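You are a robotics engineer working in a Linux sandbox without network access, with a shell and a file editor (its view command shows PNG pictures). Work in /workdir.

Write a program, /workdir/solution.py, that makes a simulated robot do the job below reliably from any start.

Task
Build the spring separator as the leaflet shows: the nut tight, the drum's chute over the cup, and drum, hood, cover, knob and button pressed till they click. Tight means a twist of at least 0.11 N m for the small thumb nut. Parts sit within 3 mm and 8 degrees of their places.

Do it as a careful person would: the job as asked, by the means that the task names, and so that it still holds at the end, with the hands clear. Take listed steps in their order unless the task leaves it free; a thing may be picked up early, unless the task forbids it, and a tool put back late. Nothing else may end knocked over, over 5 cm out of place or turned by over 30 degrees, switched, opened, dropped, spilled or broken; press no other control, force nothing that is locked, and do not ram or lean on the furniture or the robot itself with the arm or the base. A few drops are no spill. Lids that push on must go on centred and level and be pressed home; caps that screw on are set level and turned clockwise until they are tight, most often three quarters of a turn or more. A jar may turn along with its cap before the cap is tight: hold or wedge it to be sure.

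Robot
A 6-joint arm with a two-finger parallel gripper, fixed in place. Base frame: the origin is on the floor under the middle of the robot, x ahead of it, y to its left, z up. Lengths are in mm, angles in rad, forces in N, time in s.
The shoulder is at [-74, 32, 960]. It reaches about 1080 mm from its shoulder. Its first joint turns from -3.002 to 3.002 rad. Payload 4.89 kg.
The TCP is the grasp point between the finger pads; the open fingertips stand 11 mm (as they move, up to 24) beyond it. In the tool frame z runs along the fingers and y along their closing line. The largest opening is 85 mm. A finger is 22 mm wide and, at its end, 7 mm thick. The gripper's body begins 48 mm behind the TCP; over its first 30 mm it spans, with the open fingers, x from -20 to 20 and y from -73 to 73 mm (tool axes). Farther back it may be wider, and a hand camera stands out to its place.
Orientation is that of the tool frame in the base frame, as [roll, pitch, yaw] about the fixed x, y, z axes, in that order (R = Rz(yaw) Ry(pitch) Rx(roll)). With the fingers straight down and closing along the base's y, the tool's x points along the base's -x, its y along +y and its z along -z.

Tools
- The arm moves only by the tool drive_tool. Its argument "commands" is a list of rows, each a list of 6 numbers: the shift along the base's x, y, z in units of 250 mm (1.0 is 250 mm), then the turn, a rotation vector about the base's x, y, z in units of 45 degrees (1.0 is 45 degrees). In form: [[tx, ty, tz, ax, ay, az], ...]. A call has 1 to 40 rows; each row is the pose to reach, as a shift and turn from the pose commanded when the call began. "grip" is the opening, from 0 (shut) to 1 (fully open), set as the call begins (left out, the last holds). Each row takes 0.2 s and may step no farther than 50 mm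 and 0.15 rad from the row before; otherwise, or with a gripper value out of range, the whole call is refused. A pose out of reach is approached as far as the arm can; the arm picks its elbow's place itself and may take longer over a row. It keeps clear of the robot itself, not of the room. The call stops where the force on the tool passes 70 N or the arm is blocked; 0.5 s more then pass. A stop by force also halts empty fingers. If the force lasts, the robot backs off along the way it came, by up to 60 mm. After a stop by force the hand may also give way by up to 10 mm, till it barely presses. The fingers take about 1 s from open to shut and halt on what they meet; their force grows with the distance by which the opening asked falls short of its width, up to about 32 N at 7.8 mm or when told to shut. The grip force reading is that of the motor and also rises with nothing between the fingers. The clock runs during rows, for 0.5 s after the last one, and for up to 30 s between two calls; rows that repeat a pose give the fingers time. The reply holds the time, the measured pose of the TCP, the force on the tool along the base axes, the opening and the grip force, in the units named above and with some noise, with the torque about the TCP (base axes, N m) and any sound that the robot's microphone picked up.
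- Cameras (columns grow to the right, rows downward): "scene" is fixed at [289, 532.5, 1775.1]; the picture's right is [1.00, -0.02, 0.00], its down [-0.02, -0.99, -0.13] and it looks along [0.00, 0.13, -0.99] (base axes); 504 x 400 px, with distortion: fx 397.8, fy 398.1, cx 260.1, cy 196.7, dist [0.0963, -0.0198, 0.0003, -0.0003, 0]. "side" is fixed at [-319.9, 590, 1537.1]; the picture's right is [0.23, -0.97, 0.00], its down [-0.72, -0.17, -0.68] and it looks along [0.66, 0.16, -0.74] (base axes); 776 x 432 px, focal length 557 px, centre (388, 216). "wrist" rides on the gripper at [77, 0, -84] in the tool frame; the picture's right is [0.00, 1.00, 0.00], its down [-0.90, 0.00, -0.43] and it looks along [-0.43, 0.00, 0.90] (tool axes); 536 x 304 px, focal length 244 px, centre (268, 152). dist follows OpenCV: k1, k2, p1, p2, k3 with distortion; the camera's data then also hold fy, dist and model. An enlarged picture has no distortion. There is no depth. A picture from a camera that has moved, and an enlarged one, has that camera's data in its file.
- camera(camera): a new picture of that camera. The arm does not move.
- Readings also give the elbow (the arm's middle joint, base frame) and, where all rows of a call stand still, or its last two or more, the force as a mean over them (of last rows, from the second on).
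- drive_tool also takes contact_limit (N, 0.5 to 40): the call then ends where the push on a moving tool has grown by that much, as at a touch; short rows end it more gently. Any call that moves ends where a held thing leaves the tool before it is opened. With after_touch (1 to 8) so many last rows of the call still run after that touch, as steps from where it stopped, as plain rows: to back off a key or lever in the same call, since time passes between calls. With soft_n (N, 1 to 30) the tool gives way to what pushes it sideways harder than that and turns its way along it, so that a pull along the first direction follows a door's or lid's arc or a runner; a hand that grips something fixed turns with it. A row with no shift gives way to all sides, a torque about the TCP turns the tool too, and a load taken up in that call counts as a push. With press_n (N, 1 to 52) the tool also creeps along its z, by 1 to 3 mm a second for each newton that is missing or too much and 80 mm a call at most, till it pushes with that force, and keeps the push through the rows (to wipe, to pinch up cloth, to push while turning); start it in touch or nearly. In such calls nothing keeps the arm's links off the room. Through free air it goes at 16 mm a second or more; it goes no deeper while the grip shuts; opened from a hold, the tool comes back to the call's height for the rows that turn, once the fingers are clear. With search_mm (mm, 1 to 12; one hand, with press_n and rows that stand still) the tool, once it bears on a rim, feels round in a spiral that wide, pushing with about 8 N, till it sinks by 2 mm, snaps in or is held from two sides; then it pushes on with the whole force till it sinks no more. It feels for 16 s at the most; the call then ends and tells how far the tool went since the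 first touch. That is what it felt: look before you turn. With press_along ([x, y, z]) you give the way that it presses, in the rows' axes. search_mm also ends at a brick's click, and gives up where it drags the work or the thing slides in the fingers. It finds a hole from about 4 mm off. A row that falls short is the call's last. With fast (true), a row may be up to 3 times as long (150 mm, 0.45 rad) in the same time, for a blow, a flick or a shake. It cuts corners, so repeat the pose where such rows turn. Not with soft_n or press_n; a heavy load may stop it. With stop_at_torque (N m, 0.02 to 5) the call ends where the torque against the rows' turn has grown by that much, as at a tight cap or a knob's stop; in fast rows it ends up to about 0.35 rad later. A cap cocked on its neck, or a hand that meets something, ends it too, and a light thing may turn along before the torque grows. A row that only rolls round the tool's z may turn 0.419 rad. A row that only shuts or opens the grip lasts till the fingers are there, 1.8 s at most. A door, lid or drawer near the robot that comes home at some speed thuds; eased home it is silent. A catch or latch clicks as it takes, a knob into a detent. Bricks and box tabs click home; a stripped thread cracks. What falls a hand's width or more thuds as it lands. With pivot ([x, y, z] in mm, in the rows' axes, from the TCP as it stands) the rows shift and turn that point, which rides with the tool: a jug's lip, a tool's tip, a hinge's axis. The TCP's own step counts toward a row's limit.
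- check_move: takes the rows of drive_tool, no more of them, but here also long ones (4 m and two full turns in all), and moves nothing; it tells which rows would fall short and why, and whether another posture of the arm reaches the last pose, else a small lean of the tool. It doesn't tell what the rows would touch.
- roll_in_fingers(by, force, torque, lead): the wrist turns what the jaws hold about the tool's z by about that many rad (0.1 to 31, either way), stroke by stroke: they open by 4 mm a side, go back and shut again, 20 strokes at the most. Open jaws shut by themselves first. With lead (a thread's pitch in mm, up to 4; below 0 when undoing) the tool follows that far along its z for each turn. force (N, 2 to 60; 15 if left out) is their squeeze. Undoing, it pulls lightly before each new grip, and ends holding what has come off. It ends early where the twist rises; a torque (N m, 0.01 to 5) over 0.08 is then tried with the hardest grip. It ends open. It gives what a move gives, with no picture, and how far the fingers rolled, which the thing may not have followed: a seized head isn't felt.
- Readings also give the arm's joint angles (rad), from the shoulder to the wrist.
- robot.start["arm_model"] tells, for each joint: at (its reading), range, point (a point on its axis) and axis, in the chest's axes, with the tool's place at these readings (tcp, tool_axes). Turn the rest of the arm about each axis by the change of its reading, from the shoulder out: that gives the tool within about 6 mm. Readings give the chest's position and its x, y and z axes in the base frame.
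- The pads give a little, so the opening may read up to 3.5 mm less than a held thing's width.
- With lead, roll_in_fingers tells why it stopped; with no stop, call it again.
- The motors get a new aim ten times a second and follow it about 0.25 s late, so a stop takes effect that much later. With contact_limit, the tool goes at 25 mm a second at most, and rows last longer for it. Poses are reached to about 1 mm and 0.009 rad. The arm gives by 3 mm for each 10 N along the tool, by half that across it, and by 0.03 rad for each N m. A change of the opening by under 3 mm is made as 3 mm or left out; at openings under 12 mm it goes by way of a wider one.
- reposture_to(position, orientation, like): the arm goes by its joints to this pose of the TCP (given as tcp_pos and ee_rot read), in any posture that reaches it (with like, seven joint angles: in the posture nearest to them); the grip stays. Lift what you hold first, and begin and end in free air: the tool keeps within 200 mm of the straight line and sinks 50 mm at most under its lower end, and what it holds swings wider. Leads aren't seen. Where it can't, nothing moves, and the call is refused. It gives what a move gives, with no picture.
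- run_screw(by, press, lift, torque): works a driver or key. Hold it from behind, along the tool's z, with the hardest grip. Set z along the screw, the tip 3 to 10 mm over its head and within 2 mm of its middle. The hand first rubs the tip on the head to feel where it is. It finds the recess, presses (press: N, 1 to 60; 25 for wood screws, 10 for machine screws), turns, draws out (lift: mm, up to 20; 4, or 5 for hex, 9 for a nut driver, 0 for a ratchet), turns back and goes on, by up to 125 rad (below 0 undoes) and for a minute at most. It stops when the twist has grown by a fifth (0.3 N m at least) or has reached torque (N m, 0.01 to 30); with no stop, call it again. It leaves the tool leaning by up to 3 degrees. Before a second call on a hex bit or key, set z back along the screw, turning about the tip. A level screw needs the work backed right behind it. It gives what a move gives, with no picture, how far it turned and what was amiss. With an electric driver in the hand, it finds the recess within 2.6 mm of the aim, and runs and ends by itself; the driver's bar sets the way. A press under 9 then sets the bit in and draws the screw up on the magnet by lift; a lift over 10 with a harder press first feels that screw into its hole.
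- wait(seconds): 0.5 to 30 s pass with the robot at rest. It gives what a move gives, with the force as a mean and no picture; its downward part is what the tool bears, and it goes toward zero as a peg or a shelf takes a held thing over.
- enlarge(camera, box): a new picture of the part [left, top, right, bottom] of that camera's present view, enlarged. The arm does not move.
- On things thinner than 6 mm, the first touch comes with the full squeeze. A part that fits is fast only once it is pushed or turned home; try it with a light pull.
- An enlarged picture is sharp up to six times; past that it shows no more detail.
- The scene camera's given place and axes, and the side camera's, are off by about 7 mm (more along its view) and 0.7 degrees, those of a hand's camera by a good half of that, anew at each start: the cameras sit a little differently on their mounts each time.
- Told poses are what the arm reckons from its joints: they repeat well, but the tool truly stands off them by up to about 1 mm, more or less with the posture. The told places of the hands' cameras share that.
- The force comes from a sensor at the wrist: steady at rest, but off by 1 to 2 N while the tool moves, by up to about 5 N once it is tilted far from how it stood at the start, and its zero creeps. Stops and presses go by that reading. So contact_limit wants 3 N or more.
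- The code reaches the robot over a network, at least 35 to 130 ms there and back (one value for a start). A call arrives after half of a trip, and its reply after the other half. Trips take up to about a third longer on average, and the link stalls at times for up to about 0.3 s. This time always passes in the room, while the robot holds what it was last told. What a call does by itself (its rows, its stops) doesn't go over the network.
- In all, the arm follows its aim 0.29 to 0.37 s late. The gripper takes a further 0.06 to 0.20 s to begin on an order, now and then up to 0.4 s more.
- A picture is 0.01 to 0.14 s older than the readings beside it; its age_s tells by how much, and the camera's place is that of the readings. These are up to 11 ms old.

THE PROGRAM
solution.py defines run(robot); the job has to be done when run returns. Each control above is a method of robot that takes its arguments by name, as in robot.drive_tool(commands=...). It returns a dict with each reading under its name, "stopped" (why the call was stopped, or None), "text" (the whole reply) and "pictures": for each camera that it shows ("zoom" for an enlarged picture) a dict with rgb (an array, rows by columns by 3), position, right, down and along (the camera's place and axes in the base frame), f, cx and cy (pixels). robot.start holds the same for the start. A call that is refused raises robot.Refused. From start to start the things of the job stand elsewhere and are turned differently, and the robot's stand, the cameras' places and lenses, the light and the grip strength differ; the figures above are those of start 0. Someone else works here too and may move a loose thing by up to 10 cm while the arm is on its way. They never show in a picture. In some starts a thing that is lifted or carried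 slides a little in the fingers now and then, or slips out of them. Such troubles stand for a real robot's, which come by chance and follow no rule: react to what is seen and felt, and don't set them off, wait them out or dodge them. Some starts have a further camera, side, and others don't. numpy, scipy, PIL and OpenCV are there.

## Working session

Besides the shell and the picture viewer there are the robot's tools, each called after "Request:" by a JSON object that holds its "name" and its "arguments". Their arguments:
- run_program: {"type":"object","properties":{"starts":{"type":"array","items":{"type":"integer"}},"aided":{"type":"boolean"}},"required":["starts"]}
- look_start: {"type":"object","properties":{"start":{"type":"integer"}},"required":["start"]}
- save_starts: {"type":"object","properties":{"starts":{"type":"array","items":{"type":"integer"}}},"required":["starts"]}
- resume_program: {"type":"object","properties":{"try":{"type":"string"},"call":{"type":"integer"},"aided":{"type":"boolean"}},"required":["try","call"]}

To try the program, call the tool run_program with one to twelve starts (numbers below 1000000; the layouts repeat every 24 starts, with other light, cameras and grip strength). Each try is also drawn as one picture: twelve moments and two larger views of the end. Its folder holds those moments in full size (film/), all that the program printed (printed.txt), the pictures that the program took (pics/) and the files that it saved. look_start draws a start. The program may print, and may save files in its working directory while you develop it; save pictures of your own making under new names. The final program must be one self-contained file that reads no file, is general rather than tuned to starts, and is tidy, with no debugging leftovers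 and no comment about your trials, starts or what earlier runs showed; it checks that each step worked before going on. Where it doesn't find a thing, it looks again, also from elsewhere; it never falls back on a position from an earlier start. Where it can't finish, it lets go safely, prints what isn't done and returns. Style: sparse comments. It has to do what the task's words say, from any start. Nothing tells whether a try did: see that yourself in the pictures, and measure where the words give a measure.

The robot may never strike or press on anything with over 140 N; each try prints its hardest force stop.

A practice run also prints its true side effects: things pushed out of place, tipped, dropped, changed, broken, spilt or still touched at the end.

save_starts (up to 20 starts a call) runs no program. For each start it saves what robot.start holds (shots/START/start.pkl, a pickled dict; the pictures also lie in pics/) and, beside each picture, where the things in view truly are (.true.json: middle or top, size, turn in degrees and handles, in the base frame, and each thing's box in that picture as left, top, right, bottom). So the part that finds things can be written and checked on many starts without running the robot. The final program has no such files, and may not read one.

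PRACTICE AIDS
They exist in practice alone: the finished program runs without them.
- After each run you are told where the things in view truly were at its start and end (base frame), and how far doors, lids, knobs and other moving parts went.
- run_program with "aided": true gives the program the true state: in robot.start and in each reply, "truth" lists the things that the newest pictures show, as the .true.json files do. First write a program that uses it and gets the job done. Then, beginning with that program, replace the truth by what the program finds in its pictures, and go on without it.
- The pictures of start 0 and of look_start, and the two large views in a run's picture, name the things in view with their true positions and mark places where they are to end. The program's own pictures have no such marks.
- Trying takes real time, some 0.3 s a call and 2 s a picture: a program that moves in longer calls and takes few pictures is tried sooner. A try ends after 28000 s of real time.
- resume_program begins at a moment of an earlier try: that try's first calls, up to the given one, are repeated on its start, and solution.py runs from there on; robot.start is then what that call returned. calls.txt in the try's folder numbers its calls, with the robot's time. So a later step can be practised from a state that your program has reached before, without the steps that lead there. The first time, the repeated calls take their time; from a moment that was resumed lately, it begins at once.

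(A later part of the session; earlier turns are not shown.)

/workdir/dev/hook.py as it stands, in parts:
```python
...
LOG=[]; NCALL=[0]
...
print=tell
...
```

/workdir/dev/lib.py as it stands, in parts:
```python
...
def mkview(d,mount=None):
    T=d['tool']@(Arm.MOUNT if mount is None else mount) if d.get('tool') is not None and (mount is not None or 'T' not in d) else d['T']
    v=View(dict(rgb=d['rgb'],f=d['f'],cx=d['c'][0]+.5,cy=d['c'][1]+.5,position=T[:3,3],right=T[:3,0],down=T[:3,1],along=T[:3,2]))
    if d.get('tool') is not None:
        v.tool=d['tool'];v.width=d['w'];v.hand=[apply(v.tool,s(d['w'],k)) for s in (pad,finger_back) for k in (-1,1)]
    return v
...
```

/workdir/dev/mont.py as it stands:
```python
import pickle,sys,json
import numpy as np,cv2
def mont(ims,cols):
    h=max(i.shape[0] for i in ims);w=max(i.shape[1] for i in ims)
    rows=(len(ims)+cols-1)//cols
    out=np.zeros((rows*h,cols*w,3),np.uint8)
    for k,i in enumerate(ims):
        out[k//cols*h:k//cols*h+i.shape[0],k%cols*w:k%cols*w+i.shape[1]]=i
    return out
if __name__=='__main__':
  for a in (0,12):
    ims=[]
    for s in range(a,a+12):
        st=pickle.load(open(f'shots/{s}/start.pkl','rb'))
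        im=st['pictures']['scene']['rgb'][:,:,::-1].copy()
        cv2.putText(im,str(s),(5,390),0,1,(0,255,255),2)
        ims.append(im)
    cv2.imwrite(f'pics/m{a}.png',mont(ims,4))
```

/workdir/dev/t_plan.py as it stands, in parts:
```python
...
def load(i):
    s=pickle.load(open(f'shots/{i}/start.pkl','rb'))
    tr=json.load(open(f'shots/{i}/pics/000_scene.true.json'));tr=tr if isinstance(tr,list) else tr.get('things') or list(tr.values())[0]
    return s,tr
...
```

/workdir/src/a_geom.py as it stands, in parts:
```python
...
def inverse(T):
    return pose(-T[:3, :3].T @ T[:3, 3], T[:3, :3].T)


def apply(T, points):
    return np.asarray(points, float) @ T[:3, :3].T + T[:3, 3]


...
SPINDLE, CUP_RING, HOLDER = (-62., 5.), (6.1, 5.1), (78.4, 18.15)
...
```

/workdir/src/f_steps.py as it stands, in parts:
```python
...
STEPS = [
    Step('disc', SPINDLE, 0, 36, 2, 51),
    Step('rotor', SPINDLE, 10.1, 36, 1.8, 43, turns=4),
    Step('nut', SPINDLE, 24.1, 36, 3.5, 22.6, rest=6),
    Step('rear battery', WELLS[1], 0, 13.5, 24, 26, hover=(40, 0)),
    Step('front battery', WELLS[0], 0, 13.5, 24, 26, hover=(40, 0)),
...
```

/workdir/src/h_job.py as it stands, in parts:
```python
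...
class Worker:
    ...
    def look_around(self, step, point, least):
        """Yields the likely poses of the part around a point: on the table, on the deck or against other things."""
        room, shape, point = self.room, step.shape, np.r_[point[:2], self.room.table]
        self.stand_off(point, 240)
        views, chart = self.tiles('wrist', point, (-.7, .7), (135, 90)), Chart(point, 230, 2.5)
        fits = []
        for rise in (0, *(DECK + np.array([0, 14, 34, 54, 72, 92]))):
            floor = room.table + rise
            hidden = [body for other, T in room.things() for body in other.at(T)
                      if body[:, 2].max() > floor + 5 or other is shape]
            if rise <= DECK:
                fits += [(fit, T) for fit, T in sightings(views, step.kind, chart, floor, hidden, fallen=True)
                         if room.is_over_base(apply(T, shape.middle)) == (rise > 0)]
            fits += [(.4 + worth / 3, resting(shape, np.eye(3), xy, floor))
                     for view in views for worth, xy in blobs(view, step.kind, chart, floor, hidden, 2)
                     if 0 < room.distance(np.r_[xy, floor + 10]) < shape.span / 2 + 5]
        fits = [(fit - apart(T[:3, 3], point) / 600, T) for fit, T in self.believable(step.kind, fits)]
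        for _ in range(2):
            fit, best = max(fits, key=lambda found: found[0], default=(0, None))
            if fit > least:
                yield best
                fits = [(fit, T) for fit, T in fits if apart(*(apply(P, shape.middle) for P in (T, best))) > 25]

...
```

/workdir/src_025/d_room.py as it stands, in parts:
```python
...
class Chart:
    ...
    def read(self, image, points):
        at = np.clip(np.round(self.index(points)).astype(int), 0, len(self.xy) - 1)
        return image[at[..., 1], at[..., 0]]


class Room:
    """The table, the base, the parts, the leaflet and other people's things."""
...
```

View /workdir/pics/v.png

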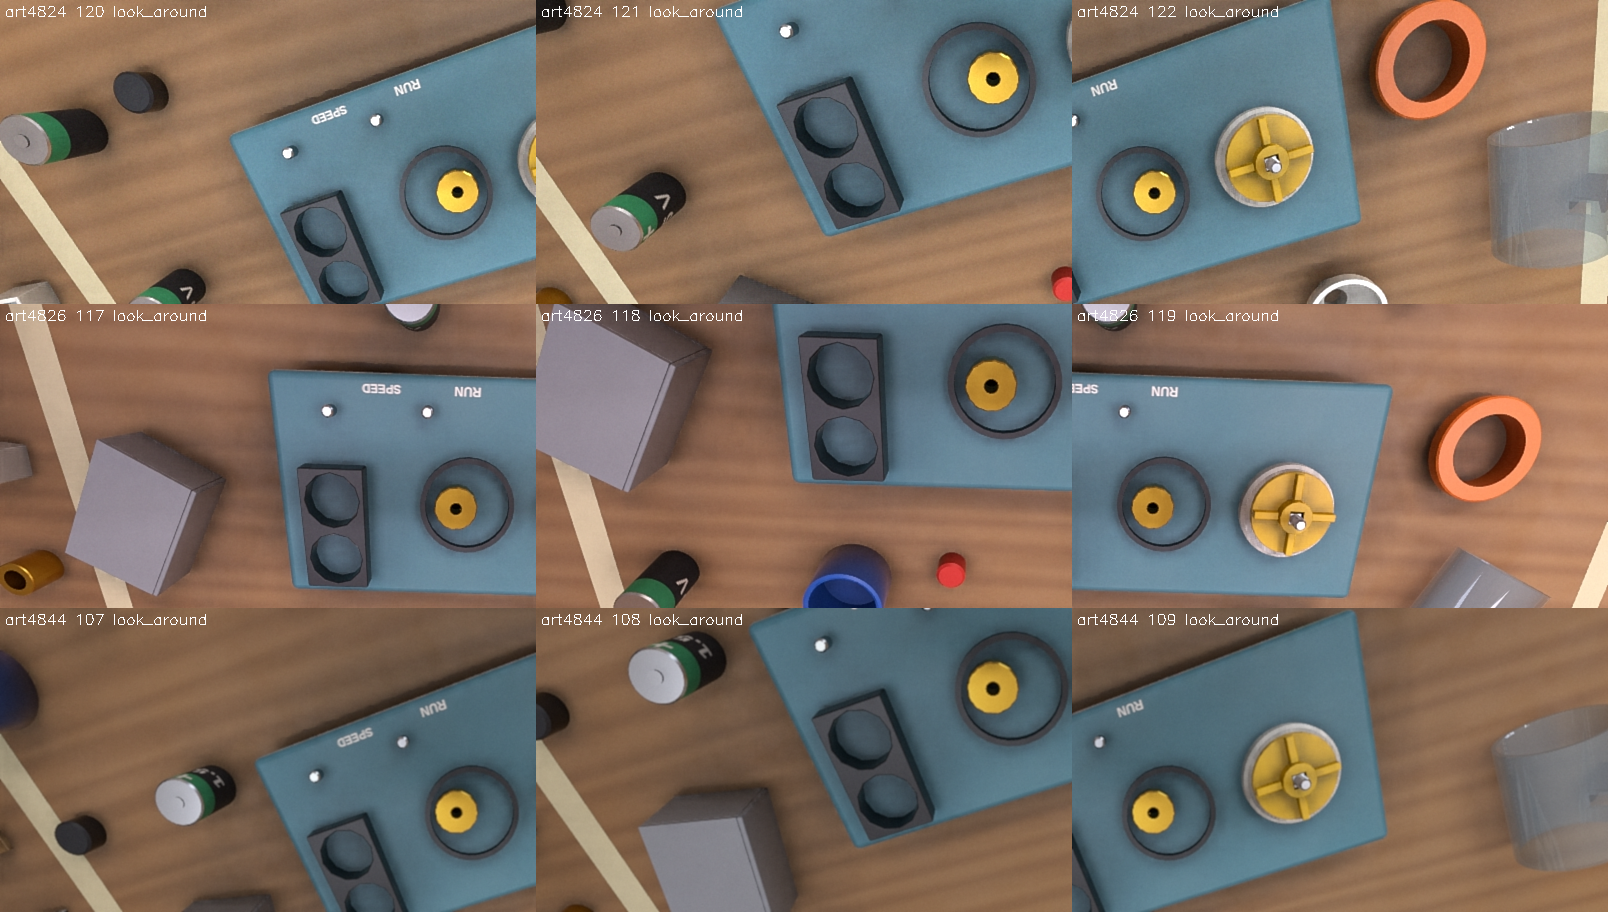

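```bash
cd /workdir && cat > dev/t_look.py <<'E'
exec(open('/workdir/dev/lib.py').read())
S={s.name:s for s in STEPS}
class W(Worker):
    def __init__(s): s.room=Room();s.misses=[]
    def stand_off(s,*a): pass
    def tiles(s,*a): return s.views
for run,n in (('029_start4824',120),('029_start4826',117),('029_start4844',107)):
    L={d['n']:d for d in pickle.load(open(f'/workdir/runs/{run}/LOG.pkl','rb'))};w=W();r=w.room;d=L[n]['room']
    r.base,r.table,r.built,r.loose=d['base'],d['table'],d['built'],d['loose'];w.views=[mkview(L[n+i]) for i in range(4)]
    print(run,'base over table %.2f'%(r.base[2,3]-r.table),[(inverse(r.base)@T)[:3,3] for T in w.look_around(S['nut'],apply(r.base,(*CUP_RING,0)),.45)])
E
python dev/t_look.py; sed -i 's/if body\[:, 2\].max() > floor + 5 or other is shape\]/if body[:, 2].max() > floor + 7 or other is shape]/' src/h_job.py; grep -n 'floor + 7' src/h_job.py; python dev/t_look.py
```

```text
029_start4824 base over table 0.35 [array([-48.88,  -2.54,  75.25])]
029_start4826 base over table 0.30 []
029_start4844 base over table 0.41 [array([-48.87,  -5.04,  75.19])]
212:                      if body[:, 2].max() > floor + 7 or other is shape]
029_start4824 base over table 0.35 [array([-1.19,  4.02, 41.1 ]), array([-48.88,  -2.54,  75.25])]
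029_start4826 base over table 0.30 [array([11.53,  3.96, 41.13])]
029_start4844 base over table 0.41 [array([13.12, -0.7 , 40.99]), array([-48.87,  -5.04,  75.19])]
```

```bash
cd /workdir && cat mk.sh && ./mk.sh && wc solution.py && awk 'length>120' solution.py | head && grep -n -i "inject\|hook\|truth\|debug" solution.py | head; python -m pyflakes solution.py 2>/dev/null | head
```

```text
#!/bin/bash
cd /workdir; cat src/*.py "$@" > solution.py && python -c "import solution"
  2088  12849 100609 solution.py
```

Request:
{"name": "run_program", "arguments": {"starts": [7200,7201,7202,7203,7204,7205,7206,7207,7208,7209,7210,7211]}}

```text
start 7200: the program ran to its end; ended at 714 s after 403 calls; force stops 0; side effects: none; picture: runs/030_start7200/film.png
truly, at the start (base frame, mm): separator base middle [305.0, 745.0, 779.0], turned 0.0 degrees; floor disc middle [178.0, 612.0, 745.0], turned -18.0 degrees; rotor middle [274.0, 613.0, 747.0], turned -82.0 degrees; catch cup middle [392.0, 584.0, 758.0], turned -103.0 degrees; baffle ring middle [140.0, 734.0, 749.0], turned -178.0 degrees; hopper middle [211.0, 864.0, 758.0], turned -46.0 degrees; battery middle [509.0, 765.0, 765.0], turned -135.0 degrees; battery middle [513.0, 655.0, 765.0], turned 78.0 degrees; small thumb nut middle [460.0, 755.0, 747.0], turned 171.0 degrees; separator drum middle [74.0, 822.0, 765.0], turned -179.0 degrees; drum hood middle [87.0, 612.0, 750.0], turned 87.0 degrees; battery cover middle [487.0, 872.0, 761.0], turned 46.0 degrees; speed knob middle [464.0, 648.0, 749.0], turned -137.0 degrees; run button middle [303.0, 891.0, 747.0], turned -19.0 degrees
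truly, at the end (base frame, mm): separator base middle [305.0, 745.0, 779.0], turned 0.0 degrees; floor disc middle [244.0, 750.0, 787.0], turned -37.0 degrees; rotor middle [243.0, 750.0, 799.0], turned -90.0 degrees; catch cup middle [311.0, 750.0, 800.0], turned 178.0 degrees; baffle ring middle [243.0, 751.0, 855.0], turned -118.0 degrees; hopper middle [243.0, 750.0, 883.0], turned -35.0 degrees; battery middle [383.0, 746.0, 807.0], turned -125.0 degrees; battery middle [383.0, 779.0, 807.0], turned 158.0 degrees; small thumb nut middle [243.0, 750.0, 813.0], turned -151.0 degrees; separator drum middle [255.0, 750.0, 818.0], turned 0.0 degrees; drum hood middle [243.0, 750.0, 866.0], turned 8.0 degrees; battery cover middle [383.0, 763.0, 809.0], turned 0.0 degrees; speed knob middle [383.0, 703.0, 791.0], turned -56.0 degrees; run button middle [333.0, 702.0, 790.0], turned 12.0 degrees; separator leaflet middle [219.0, 1057.0, 873.0], turned -7.0 degrees; wedge cord lock middle [-12.0, 750.0, 746.0], turned -25.0 degrees

start 7201: the program ran to its end; ended at 677 s after 392 calls; force stops 0; side effects: none; picture: runs/030_start7201/film.png
truly, at the start (base frame, mm): separator base middle [328.0, 806.0, 779.0], turned -8.0 degrees; floor disc middle [169.0, 652.0, 745.0], turned 4.0 degrees; rotor middle [153.0, 759.0, 747.0], turned 1.0 degrees; catch cup middle [468.0, 683.0, 758.0], turned -109.0 degrees; baffle ring middle [64.0, 781.0, 749.0], turned 13.0 degrees; hopper middle [244.0, 944.0, 758.0], turned 27.0 degrees; battery middle [476.0, 901.0, 765.0], turned 166.0 degrees; battery middle [334.0, 664.0, 765.0], turned -150.0 degrees; small thumb nut middle [545.0, 613.0, 747.0], turned 58.0 degrees; separator drum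 middle [129.0, 889.0, 765.0], turned 13.0 degrees; drum hood middle [96.0, 632.0, 750.0], turned -177.0 degrees; battery cover middle [356.0, 935.0, 761.0], turned -83.0 degrees; speed knob middle [340.0, 610.0, 749.0], turned -171.0 degrees; run button middle [245.0, 679.0, 747.0], turned 61.0 degrees; sample case middle [-240.0, 730.0, 750.0], turned 0.0 degrees; triangle ring middle [-13.0, 662.0, 745.0], turned 20.0 degrees
truly, at the end (base frame, mm): separator base middle [328.0, 806.0, 779.0], turned -8.0 degrees; floor disc middle [268.0, 820.0, 787.0], turned -24.0 degrees; rotor middle [267.0, 820.0, 799.0], turned 82.0 degrees; catch cup middle [335.0, 810.0, 800.0], turned 133.0 degrees; baffle ring middle [267.0, 819.0, 855.0], turned -35.0 degrees; hopper middle [267.0, 819.0, 883.0], turned 39.0 degrees; battery middle [409.0, 828.0, 807.0], turned 168.0 degrees; battery middle [405.0, 796.0, 807.0], turned -158.0 degrees; small thumb nut middle [267.0, 820.0, 813.0], turned 14.0 degrees; separator drum middle [279.0, 818.0, 818.0], turned -9.0 degrees; drum hood middle [267.0, 820.0, 866.0], turned -176.0 degrees; battery cover middle [408.0, 812.0, 809.0], turned 171.0 degrees; speed knob middle [399.0, 753.0, 791.0], turned 172.0 degrees; run button middle [349.0, 759.0, 790.0], turned 72.0 degrees; separator leaflet middle [242.0, 1104.0, 873.0], turned 0.0 degrees; wedge cord lock middle [-12.0, 800.0, 746.0], turned -25.0 degrees

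start 7202: the program ran to its end; ended at 728 s after 416 calls; force stops 1, the hardest at 74 N; side effects: none; picture: runs/030_start7202/film.png
truly, at the start (base frame, mm): separator base middle [550.0, 514.0, 779.0], turned -46.0 degrees; floor disc middle [332.0, 482.0, 745.0], turned -50.0 degrees; rotor middle [434.0, 390.0, 747.0], turned -114.0 degrees; catch cup middle [712.0, 542.0, 758.0], turned 159.0 degrees; baffle ring middle [405.0, 627.0, 749.0], turned -31.0 degrees; hopper middle [569.0, 659.0, 758.0], turned 47.0 degrees; battery middle [785.0, 463.0, 765.0], turned -177.0 degrees; battery middle [453.0, 468.0, 765.0], turned 85.0 degrees; small thumb nut middle [489.0, 317.0, 747.0], turned -17.0 degrees; separator drum middle [469.0, 714.0, 765.0], turned 110.0 degrees; drum hood middle [268.0, 586.0, 750.0], turned -47.0 degrees; battery cover middle [703.0, 386.0, 761.0], turned -76.0 degrees; speed knob middle [382.0, 525.0, 749.0], turned -169.0 degrees; run button middle [664.0, 578.0, 747.0], turned -127.0 degrees; locating pin middle [670.0, 212.0, 764.0], turned -45.0 degrees; punch middle [700.0, 242.0, 767.0], turned -45.0 degrees
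truly, at the end (base frame, mm): separator base middle [550.0, 514.0, 779.0], turned -46.0 degrees; floor disc middle [511.0, 562.0, 787.0], turned -123.0 degrees; rotor middle [511.0, 562.0, 799.0], turned -137.0 degrees; catch cup middle [558.0, 512.0, 800.0], turned -98.0 degrees; baffle ring middle [511.0, 562.0, 855.0], turned -177.0 degrees; hopper middle [511.0, 562.0, 883.0], turned 81.0 degrees; battery middle [629.0, 481.0, 807.0], turned -153.0 degrees; battery middle [605.0, 459.0, 807.0], turned 88.0 degrees; small thumb nut middle [511.0, 562.0, 813.0], turned -60.0 degrees; separator drum middle [519.0, 553.0, 818.0], turned -46.0 degrees; drum hood middle [511.0, 562.0, 866.0], turned -84.0 degrees; battery cover middle [617.0, 470.0, 809.0], turned -46.0 degrees; speed knob middle [574.0, 428.0, 791.0], turned -166.0 degrees; run button middle [538.0, 464.0, 790.0], turned -54.0 degrees; separator leaflet middle [761.0, 744.0, 873.0], turned -54.0 degrees; wedge cord lock middle [309.0, 751.0, 746.0], turned -70.0 degrees

start 7203: the program ran to its end; ended at 685 s after 400 calls; force stops 0; side effects: none; picture: runs/030_start7203/film.png
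truly, at the start (base frame, mm): separator base middle [205.0, 745.0, 779.0], turned 0.0 degrees; floor disc middle [240.0, 859.0, 745.0], turned 131.0 degrees; rotor middle [75.0, 593.0, 747.0], turned 61.0 degrees; catch cup middle [443.0, 647.0, 758.0], turned 75.0 degrees; baffle ring middle [16.0, 692.0, 749.0], turned -108.0 degrees; hopper middle [124.0, 880.0, 758.0], turned 6.0 degrees; battery middle [301.0, 620.0, 765.0], turned -111.0 degrees; battery middle [399.0, 578.0, 765.0], turned -3.0 degrees; small thumb nut middle [190.0, 645.0, 747.0], turned 117.0 degrees; separator drum middle [-5.0, 795.0, 765.0], turned -157.0 degrees; drum hood middle [-14.0, 604.0, 750.0], turned 175.0 degrees; battery cover middle [396.0, 808.0, 761.0], turned -78.0 degrees; speed knob middle [185.0, 577.0, 749.0], turned -163.0 degrees; run button middle [254.0, 592.0, 747.0], turned -143.0 degrees; triangle ring middle [-113.0, 612.0, 745.0], turned 20.0 degrees; round ring middle [-168.0, 680.0, 745.0], turned 0.0 degrees
truly, at the end (base frame, mm): separator base middle [205.0, 745.0, 779.0], turned 0.0 degrees; floor disc middle [144.0, 750.0, 787.0], turned 62.0 degrees; rotor middle [144.0, 751.0, 799.0], turned 90.0 degrees; catch cup middle [211.0, 750.0, 800.0], turned 35.0 degrees; baffle ring middle [143.0, 750.0, 855.0], turned -58.0 degrees; hopper middle [143.0, 749.0, 883.0], turned 26.0 degrees; battery middle [283.0, 780.0, 807.0], turned -71.0 degrees; battery middle [283.0, 747.0, 807.0], turned 27.0 degrees; small thumb nut middle [143.0, 750.0, 813.0], turned 64.0 degrees; separator drum middle [155.0, 750.0, 818.0], turned 0.0 degrees; drum hood middle [143.0, 750.0, 866.0], turned 115.0 degrees; battery cover middle [283.0, 763.0, 809.0],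 turned 0.0 degrees; speed knob middle [283.0, 703.0, 791.0], turned -163.0 degrees; run button middle [233.0, 702.0, 790.0], turned -103.0 degrees; separator leaflet middle [106.0, 1032.0, 873.0], turned -1.0 degrees; wedge cord lock middle [-112.0, 750.0, 746.0], turned -25.0 degrees

start 7204: the program ran to its end; ended at 730 s after 404 calls; force stops 0; side effects: none; picture: runs/030_start7204/film.png
truly, at the start (base frame, mm): separator base middle [205.0, 745.0, 779.0], turned 0.0 degrees; floor disc middle [1.0, 595.0, 745.0], turned 162.0 degrees; rotor middle [85.0, 620.0, 747.0], turned 40.0 degrees; catch cup middle [399.0, 695.0, 758.0], turned -149.0 degrees; baffle ring middle [-28.0, 747.0, 749.0], turned -20.0 degrees; hopper middle [171.0, 893.0, 758.0], turned 180.0 degrees; battery middle [373.0, 796.0, 765.0], turned -163.0 degrees; battery middle [287.0, 585.0, 765.0], turned -176.0 degrees; small thumb nut middle [255.0, 648.0, 747.0], turned -81.0 degrees; separator drum middle [291.0, 863.0, 765.0], turned -19.0 degrees; drum hood middle [79.0, 866.0, 750.0], turned -102.0 degrees; battery cover middle [403.0, 878.0, 761.0], turned -121.0 degrees; speed knob middle [323.0, 638.0, 749.0], turned 61.0 degrees; run button middle [428.0, 580.0, 747.0], turned 86.0 degrees; triangle ring middle [-113.0, 612.0, 745.0], turned 20.0 degrees
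truly, at the end (base frame, mm): separator base middle [205.0, 745.0, 779.0], turned 0.0 degrees; floor disc middle [143.0, 750.0, 787.0], turned 123.0 degrees; rotor middle [143.0, 750.0, 799.0], turned 90.0 degrees; catch cup middle [211.0, 750.0, 800.0], turned -179.0 degrees; baffle ring middle [143.0, 750.0, 855.0], turned 30.0 degrees; hopper middle [143.0, 750.0, 883.0], turned -158.0 degrees; battery middle [283.0, 779.0, 807.0], turned -93.0 degrees; battery middle [283.0, 747.0, 807.0], turned -149.0 degrees; small thumb nut middle [143.0, 750.0, 813.0], turned -112.0 degrees; separator drum middle [155.0, 750.0, 818.0], turned 2.0 degrees; drum hood middle [143.0, 750.0, 866.0], turned -82.0 degrees; battery cover middle [283.0, 763.0, 809.0], turned 180.0 degrees; speed knob middle [283.0, 703.0, 791.0], turned 51.0 degrees; run button middle [233.0, 702.0, 790.0], turned 86.0 degrees; separator leaflet middle [190.0, 1044.0, 873.0], turned 3.0 degrees; wedge cord lock middle [-112.0, 750.0, 746.0], turned -25.0 degrees

start 7205: the program ran to its end; ended at 635 s after 367 calls; force stops 0; side effects: none; picture: runs/030_start7205/film.png
truly, at the start (base frame, mm): separator base middle [484.0, 468.0, 779.0], turned -37.0 degrees; floor disc middle [337.0, 427.0, 745.0], turned -63.0 degrees; rotor middle [302.0, 557.0, 747.0], turned -111.0 degrees; catch cup middle [688.0, 441.0, 758.0], turned -146.0 degrees; baffle ring middle [544.0, 619.0, 749.0], turned 171.0 degrees; hopper middle [646.0, 507.0, 758.0], turned 51.0 degrees; battery middle [727.0, 318.0, 765.0], turned -154.0 degrees; battery middle [479.0, 308.0, 765.0], turned -33.0 degrees; small thumb nut middle [577.0, 275.0, 747.0], turned -90.0 degrees; separator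 drum middle [458.0, 715.0, 765.0], turned 49.0 degrees; drum hood middle [403.0, 340.0, 750.0], turned 72.0 degrees; battery cover middle [815.0, 396.0, 761.0], turned 30.0 degrees; speed knob middle [765.0, 466.0, 749.0], turned 69.0 degrees; run button middle [699.0, 532.0, 747.0], turned 81.0 degrees; locating pin middle [670.0, 142.0, 764.0], turned -45.0 degrees; locating pin middle [700.0, 112.0, 764.0], turned -45.0 degrees
truly, at the end (base frame, mm): separator base middle [484.0, 468.0, 779.0], turned -37.0 degrees; floor disc middle [437.0, 509.0, 787.0], turned -140.0 degrees; rotor middle [437.0, 509.0, 799.0], turned -36.0 degrees; catch cup middle [492.0, 468.0, 800.0], turned -133.0 degrees; baffle ring middle [437.0, 510.0, 855.0], turned -146.0 degrees; hopper middle [437.0, 509.0, 883.0], turned 16.0 degrees; battery middle [547.0, 422.0, 807.0], turned -120.0 degrees; battery middle [566.0, 448.0, 807.0], turned 20.0 degrees; small thumb nut middle [437.0, 509.0, 813.0], turned -50.0 degrees; separator drum middle [446.0, 502.0, 818.0], turned -37.0 degrees; drum hood middle [437.0, 509.0, 866.0], turned 145.0 degrees; battery cover middle [557.0, 436.0, 809.0], turned -36.0 degrees; speed knob middle [521.0, 388.0, 791.0], turned 152.0 degrees; run button middle [480.0, 417.0, 790.0], turned 125.0 degrees; wedge cord lock middle [309.0, 680.0, 746.0], turned -70.0 degrees; triangle ring middle [211.0, 583.0, 745.0], turned -25.0 degrees

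start 7206: the program ran to its end; ended at 693 s after 419 calls; force stops 0; side effects: none; picture: runs/030_start7206/film.png
truly, at the start (base frame, mm): separator base middle [611.0, 443.0, 779.0], turned -47.0 degrees; floor disc middle [388.0, 424.0, 745.0], turned -45.0 degrees; rotor middle [482.0, 340.0, 747.0], turned 165.0 degrees; catch cup middle [731.0, 241.0, 758.0], turned 153.0 degrees; baffle ring middle [450.0, 585.0, 749.0], turned -38.0 degrees; hopper middle [653.0, 584.0, 758.0], turned -45.0 degrees; battery middle [737.0, 529.0, 765.0], turned -144.0 degrees; battery middle [604.0, 282.0, 765.0], turned -93.0 degrees; small thumb nut middle [610.0, 208.0, 747.0], turned -86.0 degrees; separator drum middle [533.0, 657.0, 765.0], turned 138.0 degrees; drum hood middle [375.0, 542.0, 750.0], turned 147.0 degrees; battery cover middle [789.0, 375.0, 761.0], turned -12.0 degrees; speed knob middle [466.0, 442.0, 749.0], turned 114.0 degrees; run button middle [731.0, 329.0, 747.0], turned 46.0 degrees; locating pin middle [741.0, 141.0, 764.0], turned -45.0 degrees; punch middle [771.0, 171.0, 767.0], turned -45.0 degrees
truly, at the end (base frame, mm): separator base middle [611.0, 443.0, 779.0], turned -47.0 degrees; floor disc middle [573.0, 491.0, 787.0], turned -96.0 degrees; rotor middle [573.0, 491.0, 799.0], turned 43.0 degrees; catch cup middle [619.0, 442.0, 800.0], turned 132.0 degrees; baffle ring middle [572.0, 492.0, 855.0], turned -15.0 degrees; hopper middle [573.0, 492.0, 883.0], turned -2.0 degrees; battery middle [665.0, 387.0, 807.0], turned -101.0 degrees; battery middle [689.0, 409.0, 807.0], turned -100.0 degrees; small thumb nut middle [573.0, 492.0, 813.0], turned -149.0 degrees; separator drum middle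 [581.0, 483.0, 818.0], turned -47.0 degrees; drum hood middle [573.0, 492.0, 866.0], turned 160.0 degrees; battery cover middle [677.0, 398.0, 809.0], turned -47.0 degrees; speed knob middle [633.0, 357.0, 791.0], turned 107.0 degrees; run button middle [599.0, 393.0, 790.0], turned 89.0 degrees; separator leaflet middle [828.0, 677.0, 873.0], turned -45.0 degrees; wedge cord lock middle [380.0, 680.0, 746.0], turned -70.0 degrees

start 7207: the program ran to its end; ended at 753 s after 412 calls; force stops 0; side effects: none; picture: runs/030_start7207/film.png
truly, at the start (base frame, mm): separator base middle [324.0, 860.0, 779.0], turned -91.0 degrees; floor disc middle [152.0, 622.0, 745.0], turned -63.0 degrees; rotor middle [259.0, 671.0, 747.0], turned -3.0 degrees; catch cup middle [509.0, 645.0, 758.0], turned 177.0 degrees; baffle ring middle [100.0, 738.0, 749.0], turned 30.0 degrees; hopper middle [201.0, 789.0, 758.0], turned 148.0 degrees; battery middle [213.0, 909.0, 765.0], turned -95.0 degrees; battery middle [432.0, 821.0, 765.0], turned 37.0 degrees; small thumb nut middle [417.0, 703.0, 747.0], turned -112.0 degrees; separator drum middle [73.0, 900.0, 765.0], turned 139.0 degrees; drum hood middle [63.0, 640.0, 750.0], turned 23.0 degrees; battery cover middle [514.0, 878.0, 761.0], turned 114.0 degrees; speed knob middle [441.0, 627.0, 749.0], turned 153.0 degrees; run button middle [346.0, 650.0, 747.0], turned -131.0 degrees; triangle ring middle [-13.0, 662.0, 745.0], turned 20.0 degrees; round ring middle [-68.0, 730.0, 745.0], turned 0.0 degrees
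truly, at the end (base frame, mm): separator base middle [316.0, 828.0, 779.0], turned -91.0 degrees; floor disc middle [322.0, 890.0, 787.0], turned -84.0 degrees; rotor middle [322.0, 890.0, 799.0], turned -1.0 degrees; catch cup middle [321.0, 822.0, 800.0], turned -173.0 degrees; baffle ring middle [322.0, 890.0, 855.0], turned 49.0 degrees; hopper middle [323.0, 890.0, 883.0], turned -133.0 degrees; battery middle [349.0, 750.0, 807.0], turned -36.0 degrees; battery middle [316.0, 750.0, 807.0], turned 27.0 degrees; small thumb nut middle [322.0, 890.0, 813.0], turned -69.0 degrees; separator drum middle [322.0, 878.0, 818.0], turned -91.0 degrees; drum hood middle [322.0, 890.0, 866.0], turned -128.0 degrees; battery cover middle [333.0, 750.0, 809.0], turned 89.0 degrees; speed knob middle [273.0, 751.0, 791.0], turned 102.0 degrees; run button middle [273.0, 801.0, 790.0], turned 168.0 degrees; separator leaflet middle [240.0, 1108.0, 873.0], turned -3.0 degrees; stop collar middle [615.0, 860.0, 754.0], turned 0.0 degrees

start 7208: the program ran to its end; ended at 696 s after 401 calls; force stops 0; side effects: none; picture: runs/030_start7208/film.png
truly, at the start (base frame, mm): separator base middle [198.0, 689.0, 779.0], turned -3.0 degrees; floor disc middle [86.0, 529.0, 745.0], turned 11.0 degrees; rotor middle [270.0, 539.0, 747.0], turned -32.0 degrees; catch cup middle [350.0, 538.0, 758.0], turned -27.0 degrees; baffle ring middle [-17.0, 665.0, 749.0], turned 88.0 degrees; hopper middle [111.0, 803.0, 758.0], turned -13.0 degrees; battery middle [418.0, 570.0, 765.0], turned 98.0 degrees; battery middle [409.0, 721.0, 765.0], turned 100.0 degrees; small thumb nut middle [130.0, 591.0, 747.0], turned 19.0 degrees; separator drum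 middle [9.0, 825.0, 776.0], turned -47.0 degrees; drum hood middle [-12.0, 560.0, 750.0], turned 34.0 degrees; battery cover middle [347.0, 827.0, 761.0], turned 108.0 degrees; speed knob middle [472.0, 532.0, 749.0], turned -172.0 degrees; run button middle [407.0, 671.0, 747.0], turned 70.0 degrees; locating pin middle [524.0, 574.0, 764.0], turned 0.0 degrees; locating pin middle [566.0, 574.0, 764.0], turned 0.0 degrees
truly, at the end (base frame, mm): separator base middle [198.0, 689.0, 779.0], turned -3.0 degrees; floor disc middle [137.0, 697.0, 787.0], turned -71.0 degrees; rotor middle [137.0, 697.0, 799.0], turned -3.0 degrees; catch cup middle [205.0, 694.0, 800.0], turned -109.0 degrees; baffle ring middle [137.0, 697.0, 855.0], turned -15.0 degrees; hopper middle [136.0, 696.0, 883.0], turned -6.0 degrees; battery middle [275.0, 686.0, 807.0], turned 175.0 degrees; battery middle [277.0, 719.0, 807.0], turned 98.0 degrees; small thumb nut middle [136.0, 697.0, 813.0], turned -17.0 degrees; separator drum middle [148.0, 696.0, 818.0], turned -3.0 degrees; drum hood middle [136.0, 697.0, 866.0], turned -28.0 degrees; battery cover middle [277.0, 703.0, 809.0], turned 177.0 degrees; speed knob middle [274.0, 643.0, 791.0], turned -165.0 degrees; run button middle [224.0, 645.0, 790.0], turned 127.0 degrees; wedge cord lock middle [-112.0, 700.0, 746.0], turned -25.0 degrees; separator leaflet middle [196.0, 1035.0, 873.0], turned -7.0 degrees

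start 7209: the program ran to its end; ended at 677 s after 368 calls; force stops 0; side effects: none; picture: runs/030_start7209/film.png
truly, at the start (base frame, mm): separator base middle [130.0, 673.0, 779.0], turned -6.0 degrees; floor disc middle [278.0, 545.0, 745.0], turned -133.0 degrees; rotor middle [166.0, 554.0, 747.0], turned 33.0 degrees; catch cup middle [372.0, 533.0, 758.0], turned -107.0 degrees; baffle ring middle [-88.0, 696.0, 749.0], turned 29.0 degrees; hopper middle [55.0, 826.0, 758.0], turned 73.0 degrees; battery middle [147.0, 812.0, 765.0], turned 13.0 degrees; battery middle [368.0, 735.0, 765.0], turned -92.0 degrees; small thumb nut middle [294.0, 699.0, 747.0], turned -53.0 degrees; separator drum middle [236.0, 811.0, 765.0], turned -106.0 degrees; drum hood middle [-70.0, 555.0, 750.0], turned 148.0 degrees; battery cover middle [369.0, 931.0, 761.0], turned 115.0 degrees; speed knob middle [320.0, 776.0, 749.0], turned -95.0 degrees; run button middle [287.0, 618.0, 747.0], turned -36.0 degrees
truly, at the end (base frame, mm): separator base middle [130.0, 673.0, 779.0], turned -6.0 degrees; floor disc middle [69.0, 685.0, 787.0], turned 122.0 degrees; rotor middle [69.0, 685.0, 799.0], turned -6.0 degrees; catch cup middle [137.0, 677.0, 800.0], turned -33.0 degrees; baffle ring middle [69.0, 684.0, 855.0], turned -17.0 degrees; hopper middle [69.0, 684.0, 883.0], turned 107.0 degrees; battery middle [211.0, 698.0, 807.0], turned 97.0 degrees; battery middle [208.0, 666.0, 807.0], turned -128.0 degrees; small thumb nut middle [69.0, 684.0, 813.0], turned -7.0 degrees; separator drum middle [81.0, 683.0, 818.0], turned -7.0 degrees; drum hood middle [69.0, 684.0, 866.0], turned -178.0 degrees; battery cover middle [210.0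, 682.0, 809.0], turned -6.0 degrees; speed knob middle [203.0, 623.0, 791.0], turned -1.0 degrees; run button middle [154.0, 627.0, 790.0], turned 58.0 degrees; wedge cord lock middle [-162.0, 700.0, 746.0], turned -25.0 degrees; separator leaflet middle [76.0, 998.0, 873.0], turned 2.0 degrees

start 7210: the program ran to its end; ended at 659 s after 382 calls; force stops 0; side effects: none; picture: runs/030_start7210/film.png
truly, at the start (base frame, mm): separator base middle [260.0, 761.0, 779.0], turned -5.0 degrees; floor disc middle [101.0, 588.0, 745.0], turned 31.0 degrees; rotor middle [291.0, 647.0, 747.0], turned -98.0 degrees; catch cup middle [378.0, 643.0, 758.0], turned 21.0 degrees; baffle ring middle [198.0, 593.0, 749.0], turned 92.0 degrees; hopper middle [108.0, 908.0, 758.0], turned -16.0 degrees; battery middle [440.0, 842.0, 765.0], turned 3.0 degrees; battery middle [444.0, 636.0, 765.0], turned -20.0 degrees; small thumb nut middle [24.0, 695.0, 747.0], turned -28.0 degrees; separator drum middle [78.0, 800.0, 765.0], turned -18.0 degrees; drum hood middle [13.0, 591.0, 750.0], turned 88.0 degrees; battery cover middle [467.0, 724.0, 761.0], turned -168.0 degrees; speed knob middle [218.0, 902.0, 749.0], turned 118.0 degrees; run button middle [205.0, 653.0, 747.0], turned -5.0 degrees
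truly, at the end (base frame, mm): separator base middle [260.0, 761.0, 779.0], turned -5.0 degrees; floor disc middle [198.0, 772.0, 787.0], turned -74.0 degrees; rotor middle [198.0, 772.0, 799.0], turned -95.0 degrees; catch cup middle [266.0, 766.0, 800.0], turned -84.0 degrees; baffle ring middle [199.0, 772.0, 855.0], turned 96.0 degrees; hopper middle [198.0, 772.0, 883.0], turned -22.0 degrees; battery middle [338.0, 756.0, 807.0], turned 18.0 degrees; battery middle [341.0, 788.0, 807.0], turned 24.0 degrees; small thumb nut middle [199.0, 772.0, 813.0], turned -65.0 degrees; separator drum middle [210.0, 771.0, 818.0], turned -6.0 degrees; drum hood middle [199.0, 772.0, 866.0], turned 33.0 degrees; battery cover middle [339.0, 772.0, 809.0], turned -5.0 degrees; speed knob middle [334.0, 712.0, 791.0], turned 133.0 degrees; run button middle [284.0, 716.0, 790.0], turned 10.0 degrees; separator leaflet middle [263.0, 1078.0, 873.0], turned 3.0 degrees; wedge cord lock middle [-62.0, 750.0, 746.0], turned -25.0 degrees

start 7211: the program ran to its end; ended at 665 s after 391 calls; force stops 0; side effects: none; picture: runs/030_start7211/film.png
truly, at the start (base frame, mm): separator base middle [331.0, 710.0, 779.0], turned 2.0 degrees; floor disc middle [169.0, 542.0, 745.0], turned -8.0 degrees; rotor middle [324.0, 852.0, 747.0], turned -118.0 degrees; catch cup middle [549.0, 552.0, 758.0], turned 150.0 degrees; baffle ring middle [135.0, 668.0, 749.0], turned -129.0 degrees; hopper middle [1.0, 766.0, 758.0], turned -100.0 degrees; battery middle [432.0, 846.0, 765.0], turned -18.0 degrees; battery middle [455.0, 566.0, 765.0], turned -154.0 degrees; small thumb nut middle [552.0, 834.0, 747.0], turned 142.0 degrees; separator drum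 middle [101.0, 800.0, 765.0], turned -103.0 degrees; drum hood middle [65.0, 566.0, 750.0], turned 34.0 degrees; battery cover middle [511.0, 671.0, 761.0], turned -88.0 degrees; speed knob middle [243.0, 855.0, 749.0], turned -50.0 degrees; run button middle [355.0, 570.0, 747.0], turned 64.0 degrees; triangle ring middle [-13.0, 562.0, 745.0], turned 20.0 degrees; round ring middle [-68.0, 630.0, 745.0], turned 0.0 degrees
truly, at the end (base frame, mm): separator base middle [331.0, 710.0, 779.0], turned 2.0 degrees; floor disc middle [270.0, 713.0, 787.0], turned -46.0 degrees; rotor middle [269.0, 712.0, 799.0], turned -178.0 degrees; catch cup middle [337.0, 715.0, 800.0], turned 103.0 degrees; baffle ring middle [269.0, 713.0, 855.0], turned -88.0 degrees; hopper middle [269.0, 712.0, 883.0], turned -148.0 degrees; battery middle [408.0, 747.0, 807.0], turned -35.0 degrees; battery middle [410.0, 715.0, 807.0], turned -103.0 degrees; small thumb nut middle [269.0, 713.0, 813.0], turned 76.0 degrees; separator drum middle [281.0, 713.0, 818.0], turned 2.0 degrees; drum hood middle [269.0, 713.0, 866.0], turned 56.0 degrees; battery cover middle [409.0, 731.0, 809.0], turned 2.0 degrees; speed knob middle [411.0, 671.0, 791.0], turned -38.0 degrees; run button middle [361.0, 668.0, 790.0], turned 66.0 degrees; separator leaflet middle [272.0, 1037.0, 873.0], turned -8.0 degrees; wedge cord lock middle [-12.0, 700.0, 746.0], turned -25.0 degrees
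```

```bash
cd /workdir && for s in $(seq 7200 7211); do d=runs/030_start$s; echo "$s waits $(grep -c wait $d/calls.txt) printed: $(cat $d/printed.txt 2>/dev/null | head -3)"; done; ls runs/030_start7202; grep -n -i "stop\|force" runs/030_start7202/calls.txt | head -20; head -20 runs/030_start7202/calls.txt
```

```text
7200 waits 0 printed: 
7201 waits 0 printed: 
7202 waits 2 printed: 
7203 waits 0 printed: 
7204 waits 0 printed: 
7205 waits 0 printed: 
7206 waits 1 printed: 
7207 waits 0 printed: 
7208 waits 2 printed: 
7209 waits 0 printed: 
7210 waits 0 printed: 
7211 waits 0 printed: 
calls.txt
film
film.png
pics
printed.txt
solution.py
1 0.2 s camera
2 4.5 s enlarge
3 8.8 s drive_tool
4 8.8 s enlarge
5 12.8 s drive_tool
6 12.9 s enlarge
7 17.4 s drive_tool
8 20.4 s drive_tool
9 20.4 s enlarge
10 20.5 s enlarge
11 30.6 s drive_tool
12 30.6 s camera
13 31.4 s enlarge
14 33.4 s enlarge
15 33.5 s enlarge
16 33.6 s enlarge
17 33.6 s enlarge
18 33.7 s enlarge
19 33.8 s enlarge
20 33.9 s enlarge
```

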